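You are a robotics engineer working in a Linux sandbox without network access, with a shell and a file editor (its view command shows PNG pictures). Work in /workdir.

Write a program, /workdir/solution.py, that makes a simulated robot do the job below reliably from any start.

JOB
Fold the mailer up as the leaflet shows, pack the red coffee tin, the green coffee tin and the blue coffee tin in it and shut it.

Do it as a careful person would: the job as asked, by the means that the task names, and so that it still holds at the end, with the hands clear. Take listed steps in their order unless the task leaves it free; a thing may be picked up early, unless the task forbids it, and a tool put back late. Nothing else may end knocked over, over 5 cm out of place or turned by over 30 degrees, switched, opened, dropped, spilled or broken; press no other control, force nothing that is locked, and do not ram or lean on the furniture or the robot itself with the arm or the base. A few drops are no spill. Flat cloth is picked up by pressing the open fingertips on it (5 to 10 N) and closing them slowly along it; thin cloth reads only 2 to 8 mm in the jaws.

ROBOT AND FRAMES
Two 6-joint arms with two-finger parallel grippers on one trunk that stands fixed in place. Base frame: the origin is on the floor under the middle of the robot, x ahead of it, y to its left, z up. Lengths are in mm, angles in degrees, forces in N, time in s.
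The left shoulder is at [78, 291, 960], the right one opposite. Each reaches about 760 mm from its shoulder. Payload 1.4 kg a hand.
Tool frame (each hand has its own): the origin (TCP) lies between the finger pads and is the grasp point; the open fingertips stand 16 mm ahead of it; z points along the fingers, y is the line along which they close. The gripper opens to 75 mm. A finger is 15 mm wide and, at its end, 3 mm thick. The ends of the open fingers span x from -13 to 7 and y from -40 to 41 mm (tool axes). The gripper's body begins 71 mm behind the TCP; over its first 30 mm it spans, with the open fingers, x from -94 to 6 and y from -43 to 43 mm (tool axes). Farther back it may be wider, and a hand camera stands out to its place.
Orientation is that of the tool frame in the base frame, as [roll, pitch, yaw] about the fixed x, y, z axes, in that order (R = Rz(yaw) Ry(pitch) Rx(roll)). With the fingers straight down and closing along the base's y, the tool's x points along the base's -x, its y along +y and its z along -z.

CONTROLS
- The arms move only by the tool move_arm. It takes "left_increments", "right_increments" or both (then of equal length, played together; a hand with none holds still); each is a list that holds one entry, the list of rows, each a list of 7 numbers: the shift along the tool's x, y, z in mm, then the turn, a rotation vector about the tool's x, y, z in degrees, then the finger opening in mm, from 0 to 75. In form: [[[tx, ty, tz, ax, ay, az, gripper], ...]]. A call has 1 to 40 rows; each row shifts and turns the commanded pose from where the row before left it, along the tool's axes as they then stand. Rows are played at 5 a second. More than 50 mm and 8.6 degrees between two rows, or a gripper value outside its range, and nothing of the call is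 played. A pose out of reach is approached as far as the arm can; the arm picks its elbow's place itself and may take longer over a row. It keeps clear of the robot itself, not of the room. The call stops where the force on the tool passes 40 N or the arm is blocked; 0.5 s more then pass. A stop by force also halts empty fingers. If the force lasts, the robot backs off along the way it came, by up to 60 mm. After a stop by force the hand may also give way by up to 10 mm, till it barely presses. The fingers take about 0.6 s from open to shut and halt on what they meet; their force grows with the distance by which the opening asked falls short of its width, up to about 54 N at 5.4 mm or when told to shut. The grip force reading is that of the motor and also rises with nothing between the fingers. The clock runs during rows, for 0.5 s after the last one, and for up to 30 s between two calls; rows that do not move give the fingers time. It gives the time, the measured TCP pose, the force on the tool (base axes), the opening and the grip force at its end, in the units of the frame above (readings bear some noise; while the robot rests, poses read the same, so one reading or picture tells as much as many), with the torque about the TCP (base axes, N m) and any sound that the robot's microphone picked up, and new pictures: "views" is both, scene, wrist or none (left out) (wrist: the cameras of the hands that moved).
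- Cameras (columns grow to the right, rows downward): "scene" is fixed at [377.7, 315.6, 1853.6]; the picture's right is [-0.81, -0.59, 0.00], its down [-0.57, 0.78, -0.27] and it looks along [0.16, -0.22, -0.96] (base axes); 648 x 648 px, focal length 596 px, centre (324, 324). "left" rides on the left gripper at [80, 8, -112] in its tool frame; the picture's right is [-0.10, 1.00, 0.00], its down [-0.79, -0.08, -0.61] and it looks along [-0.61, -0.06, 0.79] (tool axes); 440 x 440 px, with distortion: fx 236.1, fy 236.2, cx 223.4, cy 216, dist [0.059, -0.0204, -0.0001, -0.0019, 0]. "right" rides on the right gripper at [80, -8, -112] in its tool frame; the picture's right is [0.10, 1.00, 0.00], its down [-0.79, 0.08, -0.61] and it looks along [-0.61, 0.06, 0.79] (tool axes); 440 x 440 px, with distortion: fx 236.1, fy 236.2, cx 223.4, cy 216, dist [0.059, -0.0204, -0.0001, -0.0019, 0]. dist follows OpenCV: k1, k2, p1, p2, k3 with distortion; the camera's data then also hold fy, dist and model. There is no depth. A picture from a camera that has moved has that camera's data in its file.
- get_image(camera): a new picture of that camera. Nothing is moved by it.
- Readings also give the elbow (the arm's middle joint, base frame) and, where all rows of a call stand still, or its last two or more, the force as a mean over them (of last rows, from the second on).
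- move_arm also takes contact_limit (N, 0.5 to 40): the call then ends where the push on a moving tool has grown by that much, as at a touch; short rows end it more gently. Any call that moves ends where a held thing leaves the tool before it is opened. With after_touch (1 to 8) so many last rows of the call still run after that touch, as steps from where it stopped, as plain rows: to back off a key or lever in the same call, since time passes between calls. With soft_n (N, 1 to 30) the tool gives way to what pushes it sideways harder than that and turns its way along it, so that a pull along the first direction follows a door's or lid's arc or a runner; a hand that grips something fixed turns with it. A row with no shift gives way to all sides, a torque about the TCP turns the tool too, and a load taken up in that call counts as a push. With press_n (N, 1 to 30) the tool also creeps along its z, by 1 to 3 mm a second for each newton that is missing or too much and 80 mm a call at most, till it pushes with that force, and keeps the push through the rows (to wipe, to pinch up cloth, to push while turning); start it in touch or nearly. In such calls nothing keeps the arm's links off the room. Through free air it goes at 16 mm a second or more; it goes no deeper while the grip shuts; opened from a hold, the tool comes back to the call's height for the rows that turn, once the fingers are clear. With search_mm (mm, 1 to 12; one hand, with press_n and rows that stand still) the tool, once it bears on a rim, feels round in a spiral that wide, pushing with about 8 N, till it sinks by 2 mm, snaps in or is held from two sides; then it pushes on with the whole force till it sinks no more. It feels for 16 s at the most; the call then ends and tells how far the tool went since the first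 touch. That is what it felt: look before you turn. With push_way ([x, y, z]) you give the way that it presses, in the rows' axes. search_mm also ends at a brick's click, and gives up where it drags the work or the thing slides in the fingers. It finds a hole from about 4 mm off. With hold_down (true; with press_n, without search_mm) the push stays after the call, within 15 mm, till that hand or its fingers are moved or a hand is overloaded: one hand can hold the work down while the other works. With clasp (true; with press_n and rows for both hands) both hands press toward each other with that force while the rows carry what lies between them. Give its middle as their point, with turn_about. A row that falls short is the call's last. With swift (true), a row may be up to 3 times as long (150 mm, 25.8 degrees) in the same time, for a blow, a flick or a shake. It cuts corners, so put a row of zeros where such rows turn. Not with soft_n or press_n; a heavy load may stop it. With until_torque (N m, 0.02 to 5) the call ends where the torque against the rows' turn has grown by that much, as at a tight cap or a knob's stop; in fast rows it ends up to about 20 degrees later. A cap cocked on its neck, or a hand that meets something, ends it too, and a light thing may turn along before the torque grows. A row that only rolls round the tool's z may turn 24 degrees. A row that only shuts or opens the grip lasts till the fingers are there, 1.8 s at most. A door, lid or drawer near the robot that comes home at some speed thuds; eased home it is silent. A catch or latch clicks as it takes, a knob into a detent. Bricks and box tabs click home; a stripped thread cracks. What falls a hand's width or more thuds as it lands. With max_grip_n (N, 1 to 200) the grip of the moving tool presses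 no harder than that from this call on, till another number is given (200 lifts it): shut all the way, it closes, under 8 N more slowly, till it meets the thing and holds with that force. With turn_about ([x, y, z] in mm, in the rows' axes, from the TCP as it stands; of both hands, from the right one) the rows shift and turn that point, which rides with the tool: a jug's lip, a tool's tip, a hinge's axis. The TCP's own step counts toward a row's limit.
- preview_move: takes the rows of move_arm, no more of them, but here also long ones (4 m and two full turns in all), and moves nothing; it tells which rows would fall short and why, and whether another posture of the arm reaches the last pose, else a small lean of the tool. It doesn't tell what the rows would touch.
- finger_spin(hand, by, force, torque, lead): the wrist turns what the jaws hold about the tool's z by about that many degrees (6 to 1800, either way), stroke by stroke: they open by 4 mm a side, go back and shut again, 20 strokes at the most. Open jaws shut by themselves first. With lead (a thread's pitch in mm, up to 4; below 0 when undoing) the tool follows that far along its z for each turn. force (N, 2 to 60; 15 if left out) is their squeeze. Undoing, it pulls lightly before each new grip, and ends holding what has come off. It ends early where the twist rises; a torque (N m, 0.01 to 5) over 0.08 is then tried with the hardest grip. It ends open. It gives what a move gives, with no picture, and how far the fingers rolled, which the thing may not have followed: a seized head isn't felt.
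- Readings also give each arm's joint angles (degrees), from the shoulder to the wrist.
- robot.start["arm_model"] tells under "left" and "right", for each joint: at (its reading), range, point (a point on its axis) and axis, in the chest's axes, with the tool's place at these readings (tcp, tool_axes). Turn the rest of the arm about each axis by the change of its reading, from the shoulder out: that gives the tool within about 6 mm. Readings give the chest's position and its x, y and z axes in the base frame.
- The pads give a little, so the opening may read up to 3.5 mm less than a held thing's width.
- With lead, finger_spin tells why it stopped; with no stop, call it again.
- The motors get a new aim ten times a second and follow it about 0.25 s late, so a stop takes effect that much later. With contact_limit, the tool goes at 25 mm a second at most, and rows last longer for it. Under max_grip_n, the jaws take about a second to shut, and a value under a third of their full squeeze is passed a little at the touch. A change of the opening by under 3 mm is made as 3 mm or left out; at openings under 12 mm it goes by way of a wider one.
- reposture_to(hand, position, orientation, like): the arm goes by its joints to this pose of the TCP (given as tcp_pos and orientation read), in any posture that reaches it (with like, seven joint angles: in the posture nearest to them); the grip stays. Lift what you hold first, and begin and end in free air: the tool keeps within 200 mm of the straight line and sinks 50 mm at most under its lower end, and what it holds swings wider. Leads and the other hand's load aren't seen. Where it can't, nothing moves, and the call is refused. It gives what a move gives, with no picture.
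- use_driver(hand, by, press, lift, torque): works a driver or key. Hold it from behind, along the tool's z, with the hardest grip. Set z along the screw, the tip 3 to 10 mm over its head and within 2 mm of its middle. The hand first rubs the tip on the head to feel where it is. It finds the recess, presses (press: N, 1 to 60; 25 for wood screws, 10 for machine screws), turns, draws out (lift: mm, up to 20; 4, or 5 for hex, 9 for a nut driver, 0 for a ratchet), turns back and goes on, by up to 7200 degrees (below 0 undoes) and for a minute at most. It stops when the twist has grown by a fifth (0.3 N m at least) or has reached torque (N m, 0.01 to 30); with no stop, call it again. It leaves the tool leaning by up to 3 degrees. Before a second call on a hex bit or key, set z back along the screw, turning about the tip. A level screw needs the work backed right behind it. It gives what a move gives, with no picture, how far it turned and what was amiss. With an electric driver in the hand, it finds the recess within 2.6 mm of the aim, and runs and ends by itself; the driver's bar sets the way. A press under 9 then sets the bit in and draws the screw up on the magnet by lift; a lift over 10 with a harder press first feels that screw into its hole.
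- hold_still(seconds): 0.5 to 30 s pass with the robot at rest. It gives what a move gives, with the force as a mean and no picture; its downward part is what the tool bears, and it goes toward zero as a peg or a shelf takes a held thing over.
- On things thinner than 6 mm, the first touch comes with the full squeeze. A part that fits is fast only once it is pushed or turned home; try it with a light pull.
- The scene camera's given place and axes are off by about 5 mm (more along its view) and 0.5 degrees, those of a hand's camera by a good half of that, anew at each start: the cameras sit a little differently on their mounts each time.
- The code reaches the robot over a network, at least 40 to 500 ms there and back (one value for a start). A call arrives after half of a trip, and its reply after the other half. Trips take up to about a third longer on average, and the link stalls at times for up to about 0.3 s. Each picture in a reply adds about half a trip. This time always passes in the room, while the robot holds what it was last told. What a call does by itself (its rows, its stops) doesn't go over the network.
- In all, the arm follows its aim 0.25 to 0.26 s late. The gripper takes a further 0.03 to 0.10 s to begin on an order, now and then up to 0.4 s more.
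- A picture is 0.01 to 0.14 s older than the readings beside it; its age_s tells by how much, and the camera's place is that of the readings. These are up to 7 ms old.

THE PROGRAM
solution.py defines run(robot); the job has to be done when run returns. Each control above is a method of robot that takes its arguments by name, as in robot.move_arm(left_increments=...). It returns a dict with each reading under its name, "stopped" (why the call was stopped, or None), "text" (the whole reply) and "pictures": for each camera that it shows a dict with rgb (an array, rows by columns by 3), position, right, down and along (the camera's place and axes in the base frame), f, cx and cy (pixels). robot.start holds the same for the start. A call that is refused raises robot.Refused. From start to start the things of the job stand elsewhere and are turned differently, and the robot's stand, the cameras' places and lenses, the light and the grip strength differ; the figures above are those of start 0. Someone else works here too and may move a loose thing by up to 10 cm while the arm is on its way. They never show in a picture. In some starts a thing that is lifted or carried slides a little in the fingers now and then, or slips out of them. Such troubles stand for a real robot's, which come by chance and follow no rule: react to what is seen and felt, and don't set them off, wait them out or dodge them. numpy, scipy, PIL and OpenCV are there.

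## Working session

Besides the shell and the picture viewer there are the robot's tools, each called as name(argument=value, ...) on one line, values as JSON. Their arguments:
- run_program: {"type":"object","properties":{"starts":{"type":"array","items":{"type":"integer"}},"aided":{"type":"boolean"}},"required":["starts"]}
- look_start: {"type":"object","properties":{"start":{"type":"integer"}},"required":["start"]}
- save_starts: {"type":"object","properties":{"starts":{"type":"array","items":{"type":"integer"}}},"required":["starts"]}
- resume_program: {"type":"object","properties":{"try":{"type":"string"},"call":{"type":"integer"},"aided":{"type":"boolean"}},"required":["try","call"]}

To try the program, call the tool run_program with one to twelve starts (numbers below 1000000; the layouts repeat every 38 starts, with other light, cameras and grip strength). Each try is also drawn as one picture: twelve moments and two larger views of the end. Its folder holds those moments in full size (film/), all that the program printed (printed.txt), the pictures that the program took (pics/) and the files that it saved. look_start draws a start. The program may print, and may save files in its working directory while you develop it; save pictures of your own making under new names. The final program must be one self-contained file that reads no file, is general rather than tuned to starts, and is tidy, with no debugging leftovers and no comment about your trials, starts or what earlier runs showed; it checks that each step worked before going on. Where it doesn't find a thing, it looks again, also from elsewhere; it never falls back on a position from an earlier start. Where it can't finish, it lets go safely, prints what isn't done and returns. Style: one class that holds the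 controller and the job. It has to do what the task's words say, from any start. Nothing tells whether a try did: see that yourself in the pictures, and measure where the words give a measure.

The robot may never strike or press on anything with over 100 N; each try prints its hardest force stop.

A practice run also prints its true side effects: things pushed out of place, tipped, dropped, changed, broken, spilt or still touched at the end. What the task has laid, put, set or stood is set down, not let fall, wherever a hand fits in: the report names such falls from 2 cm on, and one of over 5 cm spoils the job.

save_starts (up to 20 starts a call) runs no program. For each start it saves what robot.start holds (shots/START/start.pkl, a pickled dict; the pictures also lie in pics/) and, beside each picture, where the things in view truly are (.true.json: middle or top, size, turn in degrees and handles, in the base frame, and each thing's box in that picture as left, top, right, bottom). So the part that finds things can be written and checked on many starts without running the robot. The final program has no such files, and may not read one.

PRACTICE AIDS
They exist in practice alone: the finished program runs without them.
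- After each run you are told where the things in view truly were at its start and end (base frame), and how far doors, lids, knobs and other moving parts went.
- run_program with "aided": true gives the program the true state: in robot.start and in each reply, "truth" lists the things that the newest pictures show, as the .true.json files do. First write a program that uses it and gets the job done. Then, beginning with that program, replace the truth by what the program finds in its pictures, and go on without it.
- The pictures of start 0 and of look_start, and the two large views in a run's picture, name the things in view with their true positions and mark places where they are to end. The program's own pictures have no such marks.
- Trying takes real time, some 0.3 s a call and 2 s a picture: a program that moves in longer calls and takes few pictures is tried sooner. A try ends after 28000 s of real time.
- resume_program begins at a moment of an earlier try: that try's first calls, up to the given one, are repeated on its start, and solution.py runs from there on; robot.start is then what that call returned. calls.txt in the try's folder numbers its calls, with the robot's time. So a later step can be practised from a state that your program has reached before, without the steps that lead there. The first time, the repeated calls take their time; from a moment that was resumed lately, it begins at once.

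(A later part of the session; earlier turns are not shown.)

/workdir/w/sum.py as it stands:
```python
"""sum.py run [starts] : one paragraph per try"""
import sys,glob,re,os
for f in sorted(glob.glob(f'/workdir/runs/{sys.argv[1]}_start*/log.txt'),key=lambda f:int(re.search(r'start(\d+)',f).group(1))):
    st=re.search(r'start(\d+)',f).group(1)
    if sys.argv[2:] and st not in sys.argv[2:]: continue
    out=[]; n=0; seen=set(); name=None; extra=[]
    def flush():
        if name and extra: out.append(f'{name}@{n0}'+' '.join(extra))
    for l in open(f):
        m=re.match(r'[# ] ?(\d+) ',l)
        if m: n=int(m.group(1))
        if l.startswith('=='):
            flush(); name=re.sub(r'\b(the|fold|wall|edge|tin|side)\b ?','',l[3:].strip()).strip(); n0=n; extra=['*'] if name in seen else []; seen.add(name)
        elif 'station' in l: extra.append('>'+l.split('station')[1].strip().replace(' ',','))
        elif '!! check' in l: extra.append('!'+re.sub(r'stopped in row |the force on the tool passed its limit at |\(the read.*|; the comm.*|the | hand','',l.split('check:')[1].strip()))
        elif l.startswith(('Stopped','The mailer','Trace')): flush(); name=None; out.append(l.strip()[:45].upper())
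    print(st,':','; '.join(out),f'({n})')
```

View /workdir/runs/064_start59/film.png

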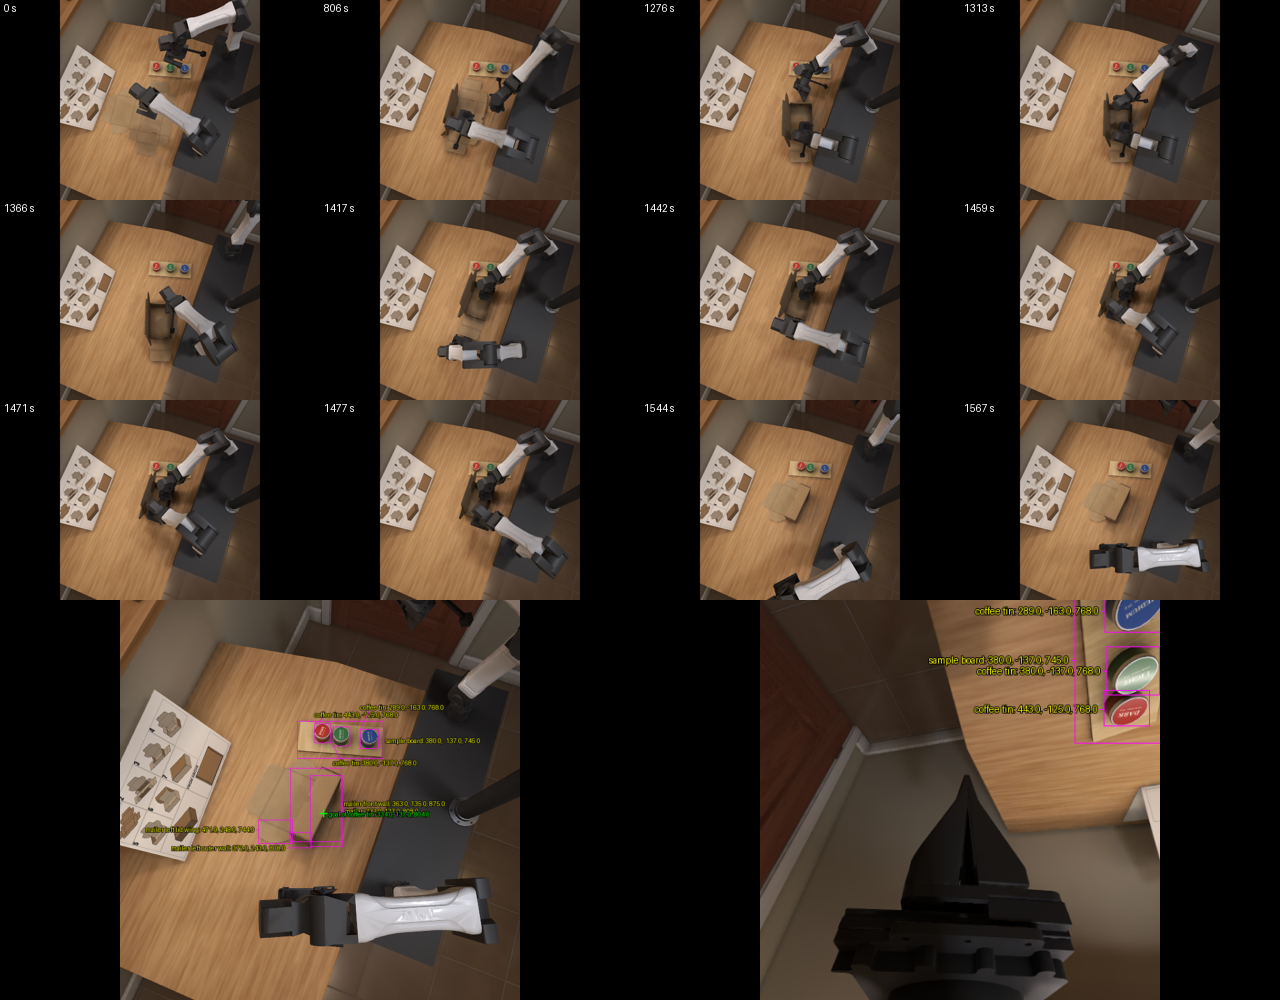

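```bash
cd /workdir && cat p/g_steps.py | sed -n 1,340p
```

```text
    # ------------------------------------------------------------ holding and pushing the mailer

    def pin(self, hand, approach, R, force):
        """Sets the shut fingers on the last point of the approach and leans on it."""
        spot = tip_at(approach[-1], R)
        self.travel({hand: tip_at(approach[0], R)})
        self.confirm()
        self.go({hand: [tip_at(p, R) for p in approach[1:-1]] + [shift(0, 0, 11) @ spot]})
        self.go({hand: [spot, Way(spot, 0, -force * Z)]}, step=4, rest=1)

    def unpin(self, hand, *shifts):
        T = self.aim(hand)
        self.go({hand: [T, shift(0, 0, 8) @ T]}, step=6)
        self.go({hand: [shift(*s) @ T for s in shifts]})

    def clear_table(self, hand):
        """Raises a fingertip that is felt to touch the table, and gives by how much."""
        T, by = self.aim(hand), 0
        while self.rehearsal is None and self.load(hand)[0][2] > 3.5 and by < 7:
            by += 2.5
            self.go({hand: [shift(0, 0, by) @ T]}, rest=1)
        return by

    def pin_floor(self, hand, out, force):
        x = SIDE[hand] * out
        self.pin(hand, [(x, -25, 130), (x, 0, 70), (x, 5, 3)], along_jaws(hand, 33, 15), force)

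    def unpin_floor(self, hand):
        self.unpin(hand, (0, -5, 67), (0, -30, 127), (SIDE[hand] * 100, -45, 150))

    def hold_front(self, hand):
        """Takes the front wall of the finished tray by its faces and leans on it."""
        T = tip_at([SIDE[hand] * 50, -66.5, 47], along_jaws(hand, 45))
        self.travel({hand: T @ shift(0, 0, -70)}, 30)
        self.confirm()
        self.go({hand: [T]}, step=15, rest=1)
        self.go({hand: [Way(grip=0)]}, rest=4, max_grip_n=28)
        self.check(self.width(hand) > 1, 'the front wall was missed')
        self.go({hand: [Way(T, 0, -16 * Z)]}, step=4)

    def release_front(self, hand):
        T = self.aim(hand)
        self.go({hand: [T, Way(T, 26), T, T, T @ shift(0, 0, -60), shift(SIDE[hand] * 70, 0, 10) @ T @ shift(0, 0, -90)]},
                step=20, max_grip_n=200)

    def drag(self, moves):
        """Takes the mailer through these moves with a fingertip on each flat side panel."""
        places = [self.place @ D for D in (moves[0], moves[len(moves) // 2], moves[-1])]

        def way(spot):
            return unit(carry(moves[-1], spot) - spot)

        def hold(hand, spot, turn, lean, spin):
            azimuth = joints(hand, places[1] @ pose(spot, axes(-Z, X)))[0]
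            T = tip_at(spot, leaning(azimuth - place_of(self.place)[2] + turn, lean, spin))
            room = min(self.room(hand, shift(0, 0, z) @ T, 0, 30, place)
                       for place, z in zip(places + places[::2], (0, 0, 0, 90, 90)))
            dig = digging(hand, self.place @ T, self.place[:3, :3] @ way(spot))
            cost = 14 * max(dig - .2, 0) + 3 * max(-dig - .4, 0) + abs(np.array([lean, turn, spin, spot[1]])) @ [.08, .03, .01, .03]
            return min(room, 18) - cost, T

        holds = {hand: max((hold(hand, np.array([SIDE[hand] * 145, y, 3.]), turn, lean, spin)
                            for y in (0, -45) for lean in (0, 12, 25, 38) for turn in (0, -40, 40, -80, 80)
                            for spin in (0, -60, 60)), key=lambda h: h[0])[1] for hand in HANDS}
        self.travel({hand: shift(0, 0, 90) @ T for hand, T in holds.items()})
        self.confirm()
        self.go({hand: [shift(0, 0, 11) @ T] for hand, T in holds.items()})
        self.go({hand: [T, Way(T, 0, -11 * Z)] for hand, T in holds.items()}, step=4, rest=1)
        push = {hand: 6 * way(carry(T, TIP)) - 11 * Z for hand, T in holds.items()}
        for D in moves[1:] + moves[-1:]:
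            self.go({hand: [Way(D @ T, 0, push[hand])] for hand, T in holds.items()}, step=8, rest=1)
            lag = {hand: (carry(D @ T, TIP) - carry(self.now(hand), TIP)) * [1, 1, 0] for hand, T in holds.items()}
            for hand in HANDS:
                change = .2 * lag[hand] + .5 * (self.load(hand)[0][2] - 11) * Z
                push[hand] = np.clip(push[hand] + change, [-11, -11, -20], [11, 11, -6])
            if max(map(norm, lag.values())) > 28:
                break
        ends = {hand: pose(-lag[hand]) @ D @ T for hand, T in holds.items()}
        self.go({hand: [Way(T, 0, -11 * Z), T, shift(0, 0, 12) @ T] for hand, T in ends.items()}, step=6)
        self.go({hand: [shift(0, 0, 90) @ T] for hand, T in ends.items()})
        return D

    def slide(self, moves):
        """Takes the mailer through these moves by its front wall."""
        places = [self.place @ D for D in (moves[0], moves[len(moves) // 2], moves[-1])]

        def hold(hand, out, lean):
            T = tip_at([SIDE[hand] * out, -66.5, 45], along_jaws(hand, lean))
            room = min(self.room(hand, shift(0, 0, z) @ T, 30, 35, place) for place in places for z in (0, 60))
            return min(room, 16) - .05 * abs(lean - 15) - .05 * abs(out), hand, T

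        _, hand, T = max((hold(h, out, lean) for h in HANDS for out in (-45, 45, 65) for lean in (0, 15, 30, 45)),
                         key=lambda h: h[0])
        aside = shift(0, -55 * cos(self.fold['front']), 0)
        self.travel({hand: shift(0, 0, 60) @ aside @ T}, 30)
        self.confirm()
        self.go({hand: [aside @ T, T]}, step=15, rest=1)
        self.go({hand: [Way(grip=0)]}, rest=4, max_grip_n=20)
        self.go({hand: [D @ T for D in moves]}, step=12, rest=2)
        T = moves[-1] @ T
        self.go({hand: [Way(T, 30), T, T, shift(0, 0, 60) @ T]}, step=20, max_grip_n=200)
        return moves[-1]

    def bring_to_station(self, name):
        """Moves the mailer to where the arms have reach and room for this step."""
        for _ in range(4):
            station = self.choose_station(name)
            if station is None:
                return
            here = place_of(self.place)
            count = 2 + int((norm((station - here)[:2]) + 2.5 * abs(station - here)[2]) / 25)
            moves = [inv(self.place) @ on_table(*(here + (station - here) * t)) for t in np.linspace(0, 1, count)]
            self.place = self.place @ (self.slide if self.fold['front'] > 70 else self.drag)(moves)
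            self.look()

    # ------------------------------------------------------------ folding the tray

    def lift_edge(self, name):
        """Bends a flat panel up a little: one finger pins its crease while the other rolls its edge up."""
        panel, (*edge, beyond, roll) = PANELS[name], EDGES[name]
        out, axis = panel.out, np.cross(panel.out, Z)
        edge = np.array([*edge, 0.]) + (0, 9, -9)[self.attempt % 3] * axis
        length = dot(edge - panel.hinge, out)
        grip = length + beyond - 2 * (self.attempt % 2)

        def hold(hand, across, ahead):
            R = rot(axis, -5) @ axes(-across * sin(ahead) - Z * cos(ahead), across)
            inner = np.array([np.interp(ahead, [-10, -5, 5, 10], [-1, 2.5, 2.5, 6]),
                              -np.sign(R[:, 1] @ out) * grip / 2, 14])
            T = tip_at(edge + 7 * out, R, inner * [1, -1, 1])
            rolled = about(edge - (grip - 7) * out, axis, roll + 5) @ shift(*-7 * out) @ T
            room = min(self.room(hand, A, grip, 45) for A in (T, shift(0, 0, 70) @ T, rolled, shift(0, 0, 40) @ rolled))
            return min(room, 12) - .2 * abs(ahead) + .001 * self.reach(hand, self.place @ T), hand, T, inner

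        _, hand, T, inner = max((hold(h, across, ahead) for h in HANDS for across in (axis, -axis)
                                 for ahead in range(-30, 31, 5)), key=lambda h: h[0])
        outer = inner * [1, -1, 1]
        self.travel({hand: shift(0, 0, 70) @ T}, grip)
        self.confirm()
        self.go({hand: [shift(0, 0, 10) @ T]}, rest=1)
        self.go({hand: [T, Way(T, grip, -8 * Z, outer)]}, step=3, rest=1)
        for _ in range(4):
            T = self.now(hand)
            self.go({hand: [Way(about(carry(T, outer), axis, .7) @ T, grip, -22 * Z - 3 * out, inner)]}, step=5, rest=1)
            force, torque = self.load(hand)
            if 1000 * dot(torque, axis) < -grip / 7 * max(force[2], 1):
                break
        self.go({hand: [Way(shift(*-3.5 * out) @ self.aim(hand), 0, -22 * Z - 5 * out, inner)]}, rest=6, max_grip_n=12)
        self.check(self.width(hand) > length - 8, 'the edge was missed')
        inner = inner * [1, self.width(hand) / grip, 1]
        pivot = np.r_[carry(self.now(hand), inner)[:2], carry(self.aim(hand), inner)[2]]
        T = tip_at(pivot, self.now(hand)[:3, :3], inner)
        self.expect({name: 14}, 4)
        self.go({hand: [Way(about(pivot, axis, a) @ T, 0, -23 * Z - 4 * out, inner) for a in (0, .7, 1.4, 2.2, 3.5, 5, roll)]},
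                turn=2.5, rest=1)
        held, T = self.width(hand) > length - 10, self.aim(hand)
        self.go({hand: [Way(T, 0, -12 * Z, inner), Way(T, grip), T, shift(0, 0, 6) @ T]}, step=12, rest=1)
        self.go({hand: [shift(0, 0, 40) @ T]}, max_grip_n=200)
        if not held:
            self.expect({name: 0}, 8)
        self.check(held, 'the edge slipped from the fingers')
        self.done.add(name)

    def behind_back(self, angle, out, radius=None):
        """The left fingertip behind the back wall, or behind the lid that hangs on it."""
        radius = radius or np.interp(angle, [40, 90, 120, 143], [134, 150, 145, 120])
        R = across_jaws('left', np.interp(angle, [30, 90, 130], [52, 40, 30]),
                        np.interp(angle, [15, 45, 80], [25, 15, 0]), np.interp(angle, [90, 150], [0, 10]))
        return tip_at([-out, 66.5 + radius * cos(angle), 1.5 + radius * sin(angle)], R)

    def raise_back(self):
        """Gets a finger under the lid by its lifted wing and swings the back wall up."""
        low = np.array([2.5, 39, 14])

        def wedge(angle, out):
            R = rot(X, max(angle - 10, 0) / 2) @ across_jaws('left', 66, 22)
            return Way(tip_at([-out, 66.5 + 134 * cos(angle), 1.5 + 134 * sin(angle)], R, low), 75)

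        flat = self.fold['back'] < 18
        self.done.discard('left wing')
        self.travel({'left': wedge(15, 180).pose if flat else self.behind_back(15, 180)}, 75 * flat)
        self.pin('right', [(75, -25, 110), (75, -25, 3)], across_jaws('right', 50, 30), 22)
        self.expect({'back': 56}, 30, {'left wing': 6})
        if flat:
            self.go({'left': [wedge(4, 170), wedge(.6, 162)]}, step=8, rest=1)
            self.go({'left': [wedge(.6, 140), wedge(1, 115), wedge(5, 105), wedge(8, 95)]}, step=8)
            self.go({'left': [wedge(a, 95) for a in np.linspace(8, 78, 7)[1:]]}, step=12)
            self.go({'left': [wedge(55, 95), wedge(32, 100), wedge(28, 175)]}, step=15)
        self.go({'left': [Way(grip=0), self.behind_back(10, 175), self.behind_back(4, 165)]}, rest=1)
        sweep = [self.behind_back(a, 105 if a < 40 else 88) for a in np.linspace(4, 108, 10)]
        self.go({'left': sweep}, step=13, rest=1)
        self.go({'left': sweep[:2:-1] + [self.behind_back(38, 200)]}, step=20)
        self.unpin('right', (70, 0, 50))

    def crease_back(self):
        """Presses the back wall far over, so that it stays upright when let go."""
        start = min(self.fold['back'] - 17, 40)
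        self.travel({'left': self.behind_back(start, 200)})
        self.pin('right', [(143, -35, 80), (143, -35, 3)], across_jaws('right', 45, 10), 24)
        self.expect({'back': 84}, 20)
        self.expect({'lid': 1}, 0)
        self.expect({'left back ear': -31, 'right back ear': -31}, 15)
        self.go({'left': [self.behind_back(a, 88) for a in np.linspace(start, 143, 11)]}, step=14, rest=1)
        self.go({'left': [self.behind_back(a, 88, r) for a, r in ((146, 90), (143, 62), (140, 52))]}, step=12, rest=1)
        for a, force in ((150, 10), (160, 18), (163, 26)):
            push = force * np.array([0, -sin(a), cos(a)])
            self.go({'left': [Way(self.behind_back(a - 5, 88, 52), 0, push)]}, step=6, rest=2)
        self.go({'left': [self.behind_back(a, 88, 52) for a in np.linspace(150, 60, 9)]
                 + [self.behind_back(40, 88, 70), self.behind_back(40, 200, 75)]}, step=15)
        self.unpin('right', (60, 0, 110))

    def raise_front(self):
        """Lifts the front wall by its edge and presses it far over."""
        higher = (1, 3, 0)[self.attempt % 3]

        def arc(angle, radius, wall=0, inward=0, onward=0):
            T = tip_at([79, -66.5 - radius * cos(angle), 1.5 + radius * sin(angle) + higher * (angle < 20)],
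                       along_jaws('right', 27, np.interp(angle, [60, 120], [22, 10])))
            return Way(T, 0, rot(X, -wall) @ [0, inward, onward])

        self.travel({'right': shift(0, 0, 100) @ arc(2, 75).pose})
        self.pin('left', [(-55, -5, 110), (-55, 20, 40), (-55, 22, 3)], along_jaws('left', 27, 16), 25)
        self.done.discard('front')
        self.expect({'front': 90}, 40)
        self.expect({'left front ear': -38, 'right front ear': -38}, 20)
        self.go({'right': [arc(8, 74), arc(2, 72)]}, step=20, rest=1)
        higher += self.clear_table('right')
        self.go({'right': [arc(2, 61), arc(2, 60, 13, 5)]}, step=5, rest=1)
        self.go({'right': [arc(12, 59, 22, 5, 3), arc(25, 57, 35, 4, 4.5)]}, step=5, rest=1)
        self.go({'right': [arc(40, 54, 48, 2, 4.5), arc(55, 51, 62, 1, 4.5), arc(70, 50, 75, 0, 4.5),
                           arc(85, 50, 90, 0, 4.5)] + [arc(a, 50, a, 0, 5) for a in (100, 115, 130)]}, step=8, rest=1)
        for a, force in ((145, 10), (155, 18), (163, 25)):
            self.go({'right': [arc(a - 3, 50, a, 0, force)]}, step=6, rest=2)
        self.go({'right': [arc(a, 50) for a in (150, 130, 110, 90, 70, 60)] + [shift(0, -10, 70) @ arc(60, 50).pose]},
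                step=15)
        self.unpin('left', (0, -15, 70), (-30, -40, 130))

    def fold_ear(self, hand, wall):
        """Swings an ear far in, so that it stays square when let go."""
        s, f = SIDE[hand], 1 if wall == 'back' else -1
        hinge, flat, inward = np.array([105 * s, 67.3 * f, 23.5]), s * X, -f * Y

        def arc(a):
            R = (across_jaws(hand, np.interp(a, [40, 160], [58, 50]), np.interp(a, [40, 160], [25, 52]))
                 if wall == 'back' else along_jaws(hand, 45, np.interp(a, [60, 160], [5, -12])))
            return tip_at(hinge + 42 * (flat * cos(a) + inward * sin(a)) + 4 * (flat * sin(a) - inward * cos(a)), R)

        behind = self.place @ tip_at([s * 120, f * 138, 24], arc(0)[:3, :3])
        room = min(self.reach(hand, behind), self.keep_off(carry(behind, hand_points(hand, 0))).min())
        far = self.rehearsal is None and (room > 8 or self.attempt > 0 or self.fold[f'{hand} {wall} ear'] < -52)
        start, x, y = (-62, 120, 138) if far else (-32, 140, 120 if wall == 'back' else 127)
        path = ([(215, 0, 90), (205, y - 15, 45), (185, y, 24), (x, y, 24)] if wall == 'back' else
                [(x, -y, 100), (x, -y, 24)])
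        path = [tip_at([s * x, y, z], arc(0)[:3, :3]) for x, y, z in path]
        self.travel({hand: path[0]})
        self.pin_floor(OTHER[hand], 40, 18)
        self.expect({f'{hand} {wall} ear': 86}, 40)
        self.go({hand: path[1:]})
        self.go({hand: [arc(a) for a in np.linspace(start, 172, 14)]}, step=14, rest=1)
        self.go({hand: [arc(a) for a in np.linspace(172, 65, 5)[1:]] + [shift(s * 50, -f * 10, 70) @ arc(65)]}, step=20)
        self.unpin_floor(OTHER[hand])

    def square_wall(self, wall):
        """Nudges a wall upright again that its ears have pushed outward."""
        f, x = (1, 92) if wall == 'back' else (-1, 65)
        R = across_jaws('right', 58) if wall == 'back' else along_jaws('right', 35, 15)
        path = [tip_at([x, f * (73.5 + 44 * cos(a)), 1.5 + 44 * sin(a)], R) for a in (60, 85, 105)]
        path = ([tip_at([205, 0, 110], R), tip_at([205, 100, 50], R)] if wall == 'back' else
                [shift(0, 0, 60) @ path[0]]) + path
        self.travel({'right': path[0]})
        self.pin_floor('left', 50, 18)
        self.expect({wall: 89}, 8)
        self.go({'right': path[1:] + path[-2::-1]}, step=15)
        self.unpin_floor('left')
        self.done.add(f'square {wall}')

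    def push_wing_back(self, hand):
        """Pushes a wing, or the lid that leans in with it, out of the side panel's way."""
        def at(y):
            return tip_at([SIDE[hand] * 138, y, 135], across_jaws(hand, 50, 0, 10))

        depth = 92 if self.fold[f'{hand} wing'] > 10 else 57
        self.travel({hand: at(5)})
        self.pin_floor(OTHER[hand], 35 if self.locked() else 50, 22)
        self.expect({f'{hand} wing': 0}, 10 * (depth > 60))
        self.go({hand: [at(30), at(depth)]}, step=10, rest=2)
        self.go({hand: [at(30), shift(SIDE[hand] * 20, 0, 0) @ at(5)]}, step=20)

    def crease_top(self, hand):
        """Raises a side panel, clamps its inner crease straight and bends the stiffer crease next to that."""
        s, higher = SIDE[hand], (0, 2, -1)[self.attempt % 3]

        def rise(a, radius, lean, pitch=0, inward=0, onward=0):
            T = tip_at([s * (108.3 + radius * cos(a)), -22, 1.5 + radius * sin(a) + higher * (a < 10)],
                       across_jaws(hand, lean) @ rot(Y, -pitch))
            return Way(T, 0, rot(Y, -s * (a + 8)) @ [-s * inward, 0, onward])

        def held(wall, top=0, back=0):
            crease = [s * (108.3 + 62 * cos(wall)), -45, 1.5 + 62 * sin(wall)]
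            return tip_at(crease, across_jaws(hand, 90 - wall - top) @ rot(Y, -6)) @ shift(0, 0, -back)

        self.travel({hand: shift(0, 0, 70) @ rise(0, 142, 28).pose})
        self.go({hand: [rise(4, 142, 28), rise(1, 140, 28)]}, step=15, rest=1)
        higher += self.clear_table(hand)
        self.go({hand: [rise(1, 130, 28), rise(1, 129, 28, 0, 3)]}, step=5, rest=1)
        self.go({hand: [rise(8, 127, 30, 0, 3, 1), rise(16, 124, 36, 0, 3, 1.5), rise(28, 119, 44, 0, 2, 1.5)]}, step=7)
        self.go({hand: [rise(42, 112, 52), rise(55, 106, 54), rise(68, 94, 54, 8), rise(78, 84, 55, 16),
                        rise(88, 79, 55, 22)]}, step=12, rest=1)
        self.go({hand: [rise(60, 95, 54, 10), rise(30, 115, 52), rise(30, 155, 48), Way(held(47, 0, 90), 75)]}, step=20)
        self.go({hand: [held(47, 0, 40), Way(held(47, 0, 12), 50), Way(held(47), 30)]}, step=10, rest=1)
        self.go({hand: [Way(grip=0)]}, rest=4, max_grip_n=36)
        self.check(self.width(hand) > 1, 'the side panel was missed')
        self.go({hand: [held(47 - 11 * t, 70 * t) for t in np.linspace(0, 1, 11)[1:]]}, turn=4, rest=2)
        self.done.add(f'{hand} top')
        self.go({hand: [held(38, 55), held(40, 40)]}, turn=5)
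        self.go({hand: [Way(grip=45), Way(grip=45), held(40, 40, 95)]}, step=20, max_grip_n=200)

    def roll_side(self, hand):
        """Raises a side wall, rolls its inner wall over the ears and presses the tabs home."""
        s, upper = SIDE[hand], np.sign(across_jaws(hand, 50)[2, 1])

        def tool(x, z, lean, pitch, grip, force=np.zeros(3)):
            at = np.array([2.5, upper * (grip / 2 + 1.4), 13])
            return Way(tip_at([s * x, -22, z], across_jaws(hand, lean) @ rot(Y, -pitch), at), grip, force, at)

        def rise(a, grip=50):
            """The upper finger behind the inner wall's crease, and the lower one under the outer wall."""
            return tool(108.3 + 79 * cos(a), 1.5 + 79 * sin(a), 55, np.interp(a, [40, 90], [10, 22]), grip)

        def roll(a, radius=42, force=0):
            """One finger pushes the inner wall round while the other backs the outer wall."""
            x = 108.3 - 6.8 * sin(a / 2) - radius * sin(a) + 3 * cos(a)
            z = 64.6 + 6.8 * cos(a / 2) + radius * cos(a) + 3 * sin(a)
            low, backing = np.interp(a, [90, 120, 150, 180], [42, 38, 28, 22.6]), np.interp(a, [75, 110], [116, 111.5])
            lean = min(angle_of(z - low, backing - x), 55)
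            grip = min(max((backing - x) / cos(lean), (z - 56) / sin(max(lean, 1))) - 2.8, 75)
            return tool(x, z, lean, 22, grip, force * np.array([-s * max(cos(a - 18), 0), 0, -sin(a - 18)]))

        self.push_wing_back(hand)
```

```bash
cd /workdir && cat p/g_steps.py | sed -n 341,700p
```

```text
        self.done = self.done - {'square back', 'square front', f'{hand} inner'} | {f'{hand} raised'}
        self.expect({f'{hand} wall': 50, f'{hand} top': 20, f'{hand} inner': 20}, 20)
        self.maybe = [{f'{hand} {k}': a for k, a in state.items()} for state in
                      (LOCKED, {'wall': 55, 'top': 45, 'inner': 55}, {'wall': 0, 'top': 0, 'inner': 0})]
        if f'{hand} top' not in self.done:
            self.crease_top(hand)
        self.travel({hand: rise(42).pose @ shift(0, 0, -75)}, 50, 12)
        self.go({hand: [rise(42), rise(55), rise(70), rise(85), rise(93, 40)]}, step=12, rest=1)
        self.go({hand: [roll(a, 13, 4) for a in (55, 70, 85)]}, step=4, rest=1)
        self.go({hand: [roll(100, 13, 5), roll(115, 13, 5), roll(130, 14, 5)]}, step=4, rest=1)
        self.check(self.now(hand)[2, 3] < self.aim(hand)[2, 3] + 15, 'the fingers are caught on the side wall')
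        clicks, T = self.clicks, shift(0, 0, 8) @ roll(180).pose
        rocked = about(np.array([s * 111, 0, 30]), Y, s * 11) @ T
        self.go({hand: [roll(140, 24, 2), roll(150, 36), roll(160)]}, step=5, rest=1)
        self.go({hand: [Way(T, 0)]}, step=6, rest=5, max_grip_n=28)
        for _ in range(4):
            if self.width(hand) > 10.5:
                self.go({hand: [rocked, rocked, rocked, T]}, turn=2.5, rest=2, max_grip_n=28)
        self.go({hand: [T]}, rest=2, max_grip_n=14)
        for force in (20, 26):
            if self.clicks == clicks:
                self.go({hand: [Way(T, 0, -force * Z)]}, step=4, rest=3)
        self.go({hand: [shift(0, 0, -4) @ T]}, step=4)
        if self.clicks > clicks or self.rehearsal is not None:
            self.expect({'front': 89.3, 'back': 89.3, **{f'{hand} {k}': a for k, a in LOCKED.items()}}, 0)
            self.maybe = []
        else:
            self.go({hand: [roll(a) for a in (160, 140, 120, 100)]}, step=8, max_grip_n=200)
        self.go({hand: [Way(grip=75 if self.maybe else 34)]}, rest=1, max_grip_n=200)
        T = self.aim(hand)
        self.go({hand: [T @ shift(0, 0, -55), shift(s * 30, -25, 45) @ T @ shift(0, 0, -55)]}, step=20)
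        self.unpin_floor(OTHER[hand])

    # ------------------------------------------------------------ packing

    def opening_at(self, point):
        return 68 if self.in_mailer(point) else 75

    def best_grasp(self, hand, middle, lean, turns, colour):
        """The room and the pose of the best grasp of a tin, of those with these azimuths."""
        def rated(turn):
            T = pose(middle, leaning(turn, lean))
            room = min(self.room(hand, shift(0, 0, z) @ T, self.opening_at(middle), 12, but=colour) for z in (0, 85))
            return min(room, 12) - .02 * abs(turn - np.mean(turns)), T

        return max(map(rated, turns), key=lambda grasp: grasp[0])

    def table_grasp(self, hand, middle, lean, colour):
        ahead = joints(hand, self.place @ pose(middle, axes(-Z, X)))[0] - place_of(self.place)[2]
        return self.best_grasp(hand, middle, lean, ahead + np.arange(-60, 61, 15), colour)

    def set_aside(self, hand, height, lean, colour):
        """The pose at which the hand sets a tin down on free table beside the mailer."""
        best = self.place[:3, 3] * [0, 1, 1] + [380, -SIDE[hand] * 280, 0]
        spots = [np.array([x, y, TABLE]) for x in np.arange(max(self.nearest, 310), 600, 30) for y in range(-380, 560, 30)]
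        spots = [p for p in spots if self.keep_off(p, colour) > TIN_RADIUS + 15
                 and card_distance(self.fold, carry(inv(self.place), [p])) > TIN_RADIUS + 30]
        grasps = [self.table_grasp(hand, carry(inv(self.place), p) + height * Z, lean, colour)
                  for p in sorted(spots, key=lambda p: norm(p - best))[:40]]
        room, T = max(grasps, key=lambda grasp: grasp[0] - .02 * norm(carry(self.place, grasp[1][:3, 3]) - best),
                      default=(-99, None))
        self.check(room > -3, 'there is no room to set the tin down')
        return T

    def plan_carry(self, colour):
        """The hand, and the poses at which it takes an upright tin and sets it down.

        A tin that is too far off to go straight into the mailer is first brought nearer.
        """
        middle = carry(inv(self.place), self.tins[colour]) - (TIN_HEIGHT / 2 - 7) * Z
        hand = 'right' if middle[0] > -60 else 'left'
        spots = np.array([(x, y) for x in range(-56, 57, 4) for y in range(-17, 11, 3)])
        spot = max(spots, key=lambda p: min([57] + [norm(p - other) for other in self.packed.values()])
                   - .1 * norm(p - SPOTS[colour]))

        def inside(lean):
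            return self.best_grasp(hand, np.r_[spot, TIN_HEIGHT / 2 + 9] + 3 * SIDE[hand] * X, lean,
                                   90 + 90 * SIDE[hand] + np.arange(-20, 21, 5), colour)

        takes = [(lean, *self.table_grasp(hand, middle, lean, colour)) for lean in range(0, 51, 5)]
        plans = [(min(room, there) - .05 * lean, take, put)
                 for lean, room, take in takes if room > 0 and lean <= 35 for there, put in [inside(lean)]]
        room, take, put = max(plans, key=lambda plan: plan[0], default=(-1, None, None))
        if room > 1:
            return hand, take, put
        lean, room, take = max(takes, key=lambda t: t[1] - .15 * t[0])
        self.check(room > -3, f'the {colour} tin is out of reach')
        return hand, take, self.set_aside(hand, TIN_HEIGHT / 2 + 6, lean, colour)

    def plan_righting(self, hand, colour, lid):
        """The poses at which the hand takes a tin that lies on its side and sets it down nearly upright.

        Where the wrist cannot turn it that far, the tin is first laid down in a better place.
        """
        middle, plans = carry(inv(self.place), self.tins[colour]) - TIN_RADIUS * Z, []
        for lean in range(-30, 51, 5):
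            room, take = self.table_grasp(hand, middle, lean, colour)
            plans.append((min(room, 5) - 2, room, take, lean, 0))
            for side in range(0, 360, 90):
                turns = angle_of(lid[1], lid[0]) + side + np.arange(-12, 13, 6)
                room, take = self.best_grasp(hand, middle, lean, turns, colour)
                turn = np.clip(lean + 75 * cos(side), -25, 47) - lean
                turn *= abs(turn) > 54
                plans.append((min(room, 5) + .05 * abs(turn) - .005 * abs(lean), room, take, lean, turn))
        _, room, take, lean, turn = max(plans, key=lambda plan: plan[0])
        self.check(room > -3, f'the {colour} tin is out of reach')
        return take, self.set_aside(hand, TIN_HEIGHT / 2 * sin(abs(turn)) + TIN_RADIUS * cos(turn), lean + turn, colour)

    def pack(self, colour):
        """Carries a tin into the mailer, or to where it is easier to take."""
        if colour not in self.tins:
            self.search_tins(colour)
        hand, take, put = self.plan_carry(colour)
        self.travel({hand: shift(0, 0, 40) @ take @ shift(0, 0, -40)}, 75, rest=1, views='wrist')
        lid, grip = self.sight_tin(hand, colour), self.opening_at(take[:3, 3])
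        if lid[2] > .5:
            take[:3, 3] = carry(inv(self.place), self.tins[colour]) - (TIN_HEIGHT / 2 - 7) * Z
        else:
            take, put = self.plan_righting(hand, colour, lid)
            self.travel({hand: shift(0, 0, 70) @ take}, 75)
        self.go({hand: [Way(shift(0, 0, 70) @ take, grip), shift(0, 0, 25) @ take, take]}, step=15, rest=2)
        self.go({hand: [Way(grip=0)]}, rest=6, max_grip_n=30)
        width = self.width(hand)
        self.check((49 if lid[2] > .5 else 31) < width < 61, f'the {colour} tin was missed')
        del self.tins[colour]
        self.held = np.array([(TIN_RADIUS * cos(a), TIN_RADIUS * sin(a), z - TIN_HEIGHT / 2 - 7)
                              for a in range(0, 360, 45) for z in (0, TIN_HEIGHT)]) @ take[:3, :3]
        self.go({hand: [shift(0, 0, 33) @ take, shift(0, 0, 80) @ take]}, step=15, holding=True)
        self.travel({hand: shift(0, 0, 85) @ put}, None, holding=True)
        self.check(self.width(hand) > width - 6, f'the {colour} tin was lost')
        self.go({hand: [shift(0, 0, 14) @ put, shift(0, 0, 5) @ put]}, step=15, rest=1, holding=True)
        self.go({hand: [put]}, step=3, rest=2, holding=True)
        self.check(self.width(hand) > width - 6, f'the {colour} tin was lost')
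        if self.in_mailer(put[:3, 3]):
            self.packed[colour] = self.now(hand)[:2, 3]
        self.held = NOTHING
        self.go({hand: [Way(grip=self.opening_at(put[:3, 3]))]}, rest=3, max_grip_n=200)
        self.go({hand: [shift(0, 0, 75) @ put]})

    # ------------------------------------------------------------ shutting

    def lid_frame(self, angle=None):
        """What takes a point of the upright lid to its place at this angle, or as the lid stands."""
        return about(np.array([0, 66.5, 64.5]), X, self.fold['lid'] if angle is None else angle)

    def fold_wing(self, hand):
        """Takes a wing by its faces and turns it in, then pushes it far over."""
        s, lid = SIDE[hand], self.lid_frame()
        hinge, finger = np.array([97.2 * s, 67.5, 132]), np.sign(along_jaws(hand, 0)[1, 1])
        start = np.clip(self.fold[f'{hand} wing'], 0, 70)

        def out(a):
            return np.array([s * cos(a), -sin(a), 0])

        def held(a):
            return lid @ tip_at(hinge + 30 * out(a), along_jaws(hand, 58, 0, a))

        def pushed(a, force=3.5):
            grip = np.interp(a, [75, 100], [10, 30])
            at = np.array([2.5, finger * (grip / 2 + 1.4), 14])
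            spot = hinge + np.interp(a, [75, 105], [32, 42]) * out(a) + 3 * out(a - 90) + [0, np.interp(a, [100, 160], [0, 6]), -4]
            return Way(lid @ tip_at(spot, along_jaws(hand, 58, 0, np.interp(a, [75, 130], [70, 80])), at),
                       grip, force * out(a + 90), at)

        self.travel({hand: held(start) @ shift(0, 0, -50)}, 50)
        self.hold_front(OTHER[hand])
        self.expect({f'{hand} wing': 50}, 25)
        self.go({hand: [held(start)]}, step=20, rest=1)
        self.go({hand: [Way(grip=0)]}, rest=5, max_grip_n=20)
        self.check(self.width(hand) > 1, 'the wing was missed')
        self.go({hand: [held(a) for a in np.linspace(start, 70, 8)]}, rest=1)
        self.go({hand: [pushed(a) for a in np.linspace(80, 172, 12)]}, step=10, rest=2, max_grip_n=200)
        self.expect({f'{hand} wing': 91}, 0 if f'{hand} wing folded' in self.done else 4)
        self.maybe = [] if f'{hand} wing folded' in self.done else [{f'{hand} wing': a} for a in (10, 35, 55)]
        self.done.add(f'{hand} wing folded')
        last = pushed(100).pose
        self.go({hand: [pushed(a, 0) for a in np.linspace(154, 100, 4)]
                 + [shift(s * 12, -8, 0) @ last, shift(s * 25, -55, 25) @ last]}, step=20)
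        self.travel({hand: tip_at([s * 215, -65, 150], along_jaws(hand, 20))})
        self.release_front(OTHER[hand])

    def fold_tuck(self):
        """Takes the tuck flap by its faces and rolls it over."""
        hinge, lid, start = np.array([0, 66.5, 191.5]), self.fold['lid'], np.clip(self.fold['tuck'], 0, 50)
        upright = tip_at(hinge + [62, 0, 30], axes([-cos(35), 0, -sin(35)], -Z))

        def held(tuck, lid):
            return self.lid_frame(lid) @ about(hinge, X, tuck) @ upright

        self.travel({'right': held(start, lid) @ shift(0, 0, -70)}, 50)
        self.hold_front('left')
        self.expect({'tuck': 50}, 25, {'lid': 8})
        self.go({'right': [held(start, lid)]}, step=20, rest=1)
        self.go({'right': [Way(grip=0)]}, rest=5, max_grip_n=25)
        self.check(self.width('right') > 1, 'the tuck flap was missed')
        self.go({'right': [held(start + (70 - start) * t, lid * (1 - t)) for t in np.linspace(.1, 1, 10)]
                 + [held(85, -5), held(95, -12), held(103, -18)]}, rest=1)
        self.go({'right': [held(90, -10), held(70, 0), held(52, 3)]}, rest=1)
        self.go({'right': [Way(grip=36), Way(grip=36), held(52, 3) @ shift(0, 0, -55)]}, max_grip_n=200)
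        self.release_front('left')

    def shut_lid(self):
        """Bends the tuck flap in with one finger, brings the lid down with the other and presses it home."""
        hinge, finger = np.array([35, 66.5, 64.5]), np.sign(along_jaws('right', 0)[1, 1])

        def out(a):
            return np.array([0, -sin(a), cos(a)])

        def wedged(lid, tuck, ahead, gap, force=0, off=3):
            spot = hinge + 127 * out(lid) + 45 * out(lid + tuck) + off * out(lid + tuck - 90)
            grip = (3 + gap - dot(spot - hinge, out(lid - 90))) / cos(lid - ahead) - 2.8
            at = np.array([2.5, -finger * (grip / 2 + 1.4), 14])
            return Way(tip_at(spot, along_jaws('right', 20, ahead), at), grip, -force * out(lid), at)

        def pressed(lid, ahead=5, grip=75, force=0):
            at = np.array([2.5, finger * (grip / 2 + 1.4), 14])
            return Way(tip_at(hinge + 96 * out(lid) + 3 * out(lid - 90), along_jaws('right', 20, ahead), at),
                       grip, force * out(lid + 90), at)

        lid, upright = (self.fold['lid'], False) if self.lid_lowered() else (0, True)
        bends = [(1, 50, 12, 14, 0), (4, 56, 11, 12, 3), (8, 72, 9, 10, 5), (12, 92, 7, 7, 5), (15, 106, 5, 3, 5),
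                 (17, 119, 3, -1, 5)]
        gain = np.interp(lid, [35, 55], [1, .2])
        bends = [wedged(lid + gain * a, tuck, lid + gain * a + ahead - a, gap, force)
                 for a, tuck, ahead, gap, force in bends if upright or tuck > min(self.fold['tuck'], 100) - 16]
        first = (pressed(50) if lid > 66 else
                 wedged(lid + 1, 50 if upright else min(self.fold['tuck'], 100), lid + 14, 14, 0, 22 if upright else 14))
        self.travel({'right': shift(70, 0, 10) @ first.pose}, first.grip)
        if upright:
            self.hold_front('left')
        else:
            self.confirm()
        self.expect({'lid': 42, 'tuck': 70}, 8)
        self.maybe = [{'lid': 2, 'tuck': 55}, {'lid': 66, 'tuck': 105}, SHUT]
        self.go({'right': [first]})
        if lid <= 66:
            self.go({'right': bends}, step=6, rest=1)
            if upright:
                self.release_front('left')
            for angles, force in (((28, 40), 4), ((50, 58), 3), ((63, 68), 2)):
                if angles[0] > lid + 15 * gain:
                    self.go({'right': [wedged(a, 119, a - 14, -1, force) for a in angles]}, step=5.5, turn=4, rest=1)
            self.go({'right': [pressed(70, 40, 44, 3), pressed(72, 25, 52, 4)]}, step=5, turn=4)
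        self.go({'right': [pressed(74, force=4)]}, step=5, turn=4, rest=1)
        self.go({'right': [pressed(a, force=5) for a in (78, 84, 88)]}, step=5, rest=1)
        if carry(self.now('right'), pressed(88).at)[2] < 82:
            self.go({'right': [pressed(89, force=14)]}, step=5, rest=3)
        if carry(self.now('right'), pressed(88).at)[2] < 73:
            self.expect(SHUT, 4)
            self.maybe = [{'lid': 45, 'tuck': 65}, {'left wing': 0}, {'right wing': 0}]
        self.go({'right': [pressed(89), pressed(80), pressed(50), shift(120, 0, 60) @ pressed(50).pose]}, step=8)

    # ------------------------------------------------------------ the job

    def steps(self):
        """The steps in their order, each with how it is done and how it is seen to be done."""
        steps = []

        def add(name, is_done, *act):
            steps.append((name, partial(*act), is_done))

        def past(crease, least):
            return lambda: self.fold[crease] > least

        def lifted(name):
            corners = carry(panel_frames(self.fold)[NAMES.index(name)], PANELS[name].outline)
            return name in self.done or corners[:, 2].max() > 25

        def squared(wall):
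            return self.locked() or f'square {wall}' in self.done and self.fold[wall] > 84

        for name in EDGES:
            add(f'lift the {name} edge', partial(lifted, name), self.lift_edge, name)
        add('raise the back wall', past('back', 42), self.raise_back)
        add('crease the back wall', past('back', 68), self.crease_back)
        add('raise the front wall', past('front', 68), self.raise_front)
        for hand in HANDS[::-1]:
            for wall in ('back', 'front'):
                add(f'fold the {hand} {wall} ear', past(f'{hand} {wall} ear', 62), self.fold_ear, hand, wall)
        for wall in ('back', 'front'):
            add(f'square the {wall} wall', partial(squared, wall), self.square_wall, wall)
        for hand in HANDS[::-1]:
            add(f'lock the {hand} side', lambda hand=hand: hand in self.locked(), self.roll_side, hand)
        for colour in COLOURS:
            add(f'pack the {colour} tin', lambda colour=colour: colour in self.packed, self.pack, colour)
        for hand in HANDS:
            add(f'fold the {hand} wing', past(f'{hand} wing', 74), self.fold_wing, hand)
        add('fold the tuck flap', past('tuck', 35), self.fold_tuck)
        add('shut the lid', past('lid', 80), self.shut_lid)
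        return steps

    def undone(self):
        return [(name, act) for name, act, is_done in self.steps() if not is_done()]

    def see_to(self, name, act):
        """Makes one attempt at a step, and looks at what has come of it."""
        self.attempt = self.attempts[name]
        self.attempts[name] += 1
        if self.attempt == TRIES or self.lid_lowered() and act.func != self.shut_lid:
            raise LookupError(f'could not {name}')
        try:
            self.bring_to_station(name)
            act()
        except RuntimeError as trouble:
            print(f'{name}: {trouble}')
            self.let_go()
            if self.fold['back'] > 30:
                wings = {f'{hand} wing': 12 if self.fold[f'{hand} wing'] > 60 else 5 for hand in HANDS}
                self.doubt = {'lid': 3, 'tuck': 3, **wings, **self.doubt}
        self.look()

    def work(self):
        try:
            self.calibrate()
            self.rehearse()
            while self.undone():
                self.see_to(*self.undone()[0])
            print('The mailer is folded, packed and shut.')
        except (LookupError, RuntimeError, self.robot.Refused) as trouble:
            self.let_go()
            print(f'Stopped: {trouble}. Not done: {", ".join(name for name, _ in self.undone())}.')


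def run(robot):
    Packer(robot).work()
```

```bash
cd /workdir && python3 w/sum.py 064 | fold -w 220 | head -80
```

```text
39 : lift right inner@41>[350,190,-90]; lift front@69!14 (left): 40 N ; lift front@85*; raise back@130>[370,280,-65]; raise front@182>[360,250,-55]; right back ear@215>[330,250,-105] >[330,40,-95]; right front ear@249>[3
30,160,-90] >[360,260,-70] >[360,260,-70]; left front ear@307>[330,160,-90] >[350,30,-105]; square front@353>[370,110,-100]; lock right@375>[350,90,-90]; left wing@505>[370,100,-85]; left wing@532* !wing was missed; shut
 lid@579>[350,80,-70]; THE MAILER IS FOLDED, PACKED AND SHUT. (610)
41 : lift right inner@38>[380,180,-80]; raise back@114>[400,200,-75]; crease back@145>[400,200,-75]; raise front@174!4 (left): arm was blocked; raise front@183*; right back ear@202>[380,230,-75]; left front ear@254>[430,
190,-75]; square back@278>[390,200,-85]; lock right@312!out of reach; lock left@351>[380,80,-90]; shut lid@487>[380,50,-85]; THE MAILER IS FOLDED, PACKED AND SHUT. (518)
46 : lift right inner@41>[370,150,-95]; raise back@115>[420,180,-75] >[420,180,-75]; crease back@161>[410,180,-75]; raise front@190>[440,190,-80]; right back ear@222>[420,190,-80]; left front ear@274>[450,190,-75]; squar
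e back@298>[380,190,-85]; lock right@332>[360,150,-90]; pack red@421>[400,50,-85]; shut lid@525>[380,50,-80]; THE MAILER IS FOLDED, PACKED AND SHUT. (556)
47 : lift right inner@39>[370,100,-90]; raise back@115>[430,100,-80]; crease back@148>[430,100,-80]; square back@253>[370,100,-85]; shut lid@454>[390,30,-80]; THE MAILER IS FOLDED, PACKED AND SHUT. (485)
50 : lift right inner@39>[370,110,-90]; raise back@115>[380,100,-60]; raise front@166>[440,140,-90]; right back ear@216*; square back@272>[370,110,-85]; lock right@306>[380,150,-85]; pack red@393>[410,20,-85]; THE MAILER
 IS FOLDED, PACKED AND SHUT. (514)
54 : lift right inner@38>[370,140,-95]; lift front@66!edge slipped from fingers; lift front@83* !edge slipped from fingers; lift front@101* !edge slipped from fingers; lift front@119* !5 (left): 40 N ; lift front@134*; r
aise back@180>[390,200,-65] >[400,200,-65]; right back ear@264>[420,190,-80]; square back@330>[380,190,-85]; lock right@364>[360,120,-90]; pack red@452>[390,50,-85]; THE MAILER IS FOLDED, PACKED AND SHUT. (574)
59 : lift right inner@41>[340,200,-80]; lift front@70>[370,190,-95] !edge slipped from fingers; lift front@102* >[370,190,-95] !edge slipped from fingers; lift front@131* !edge slipped from fingers; lift front@148* !edge
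 slipped from fingers; lift front@166* !edge slipped from fingers; lift front@184* >[370,190,-95]; raise back@238>[390,200,-65]; raise front@288>[450,210,-85]; right front ear@336>[390,250,-75]; left front ear@374>[450,2
00,-75]; square back@398>[390,200,-85]; lock right@432>[330,220,-70]; lock left@484>[380,90,-90]; pack red@532>[390,70,-90] !red tin was missed; STOPPED: THE MAILER WAS LOST FROM SIGHT. NOT  (561)
60 : lift front@53>[360,130,-90] >[360,130,-90]; crease back@145>[420,120,-80]; square back@252>[370,100,-85]; shut lid@455>[390,50,-90]; THE MAILER IS FOLDED, PACKED AND SHUT. (486)
64 : lift front@66>[420,180,-75]; raise front@185>[440,190,-80]; right back ear@225>[410,210,-80]; left front ear@293>[400,90,-90]; square back@325>[380,180,-85]; square back@355*; pack red@471>[400,30,-80]; shut lid@598
>[400,30,-90]; THE MAILER IS FOLDED, PACKED AND SHUT. (637)
66 : lift right inner@41>[370,200,-80]; lift front@69>[400,210,-75]; crease back@144>[400,210,-70]; right back ear@192>[370,230,-75]; left front ear@244>[430,210,-70]; square back@268>[350,200,-80]; lock right@302>[370,2
10,-80] !out of reach; lock left@351>[370,100,-85]; shut lid@489>[380,70,-90]; THE MAILER IS FOLDED, PACKED AND SHUT. (520)
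68 : lift front@53>[360,200,-100] >[360,200,-100]; raise back@124>[370,200,-60]; raise front@175>[430,240,-80]; right back ear@209>[350,230,-70]; left front ear@261>[430,200,-75] >[430,200,-75]; square back@295>[360,200,
-80]; lock right@329>[330,220,-70] !out of reach; lock left@377>[360,100,-95]; left wing@462>[410,90,-85]; shut lid@522>[380,60,-80]; THE MAILER IS FOLDED, PACKED AND SHUT. (553)
74 : lift right inner@41>[360,190,-85]; crease back@136>[400,210,-70]; raise front@167!4 (left): arm was blocked (forearm on something outside); raise front@176*; right back ear@195>[350,250,-70]; left front ear@247>[430
,220,-70]; square back@271>[360,200,-80]; lock right@305>[330,220,-70] !out of reach; lock left@353>[380,70,-90]; pack green@412!7 (right): held thing left tool; pack green@422*; THE MAILER IS FOLDED, PACKED AND SHUT. (5
19)
```

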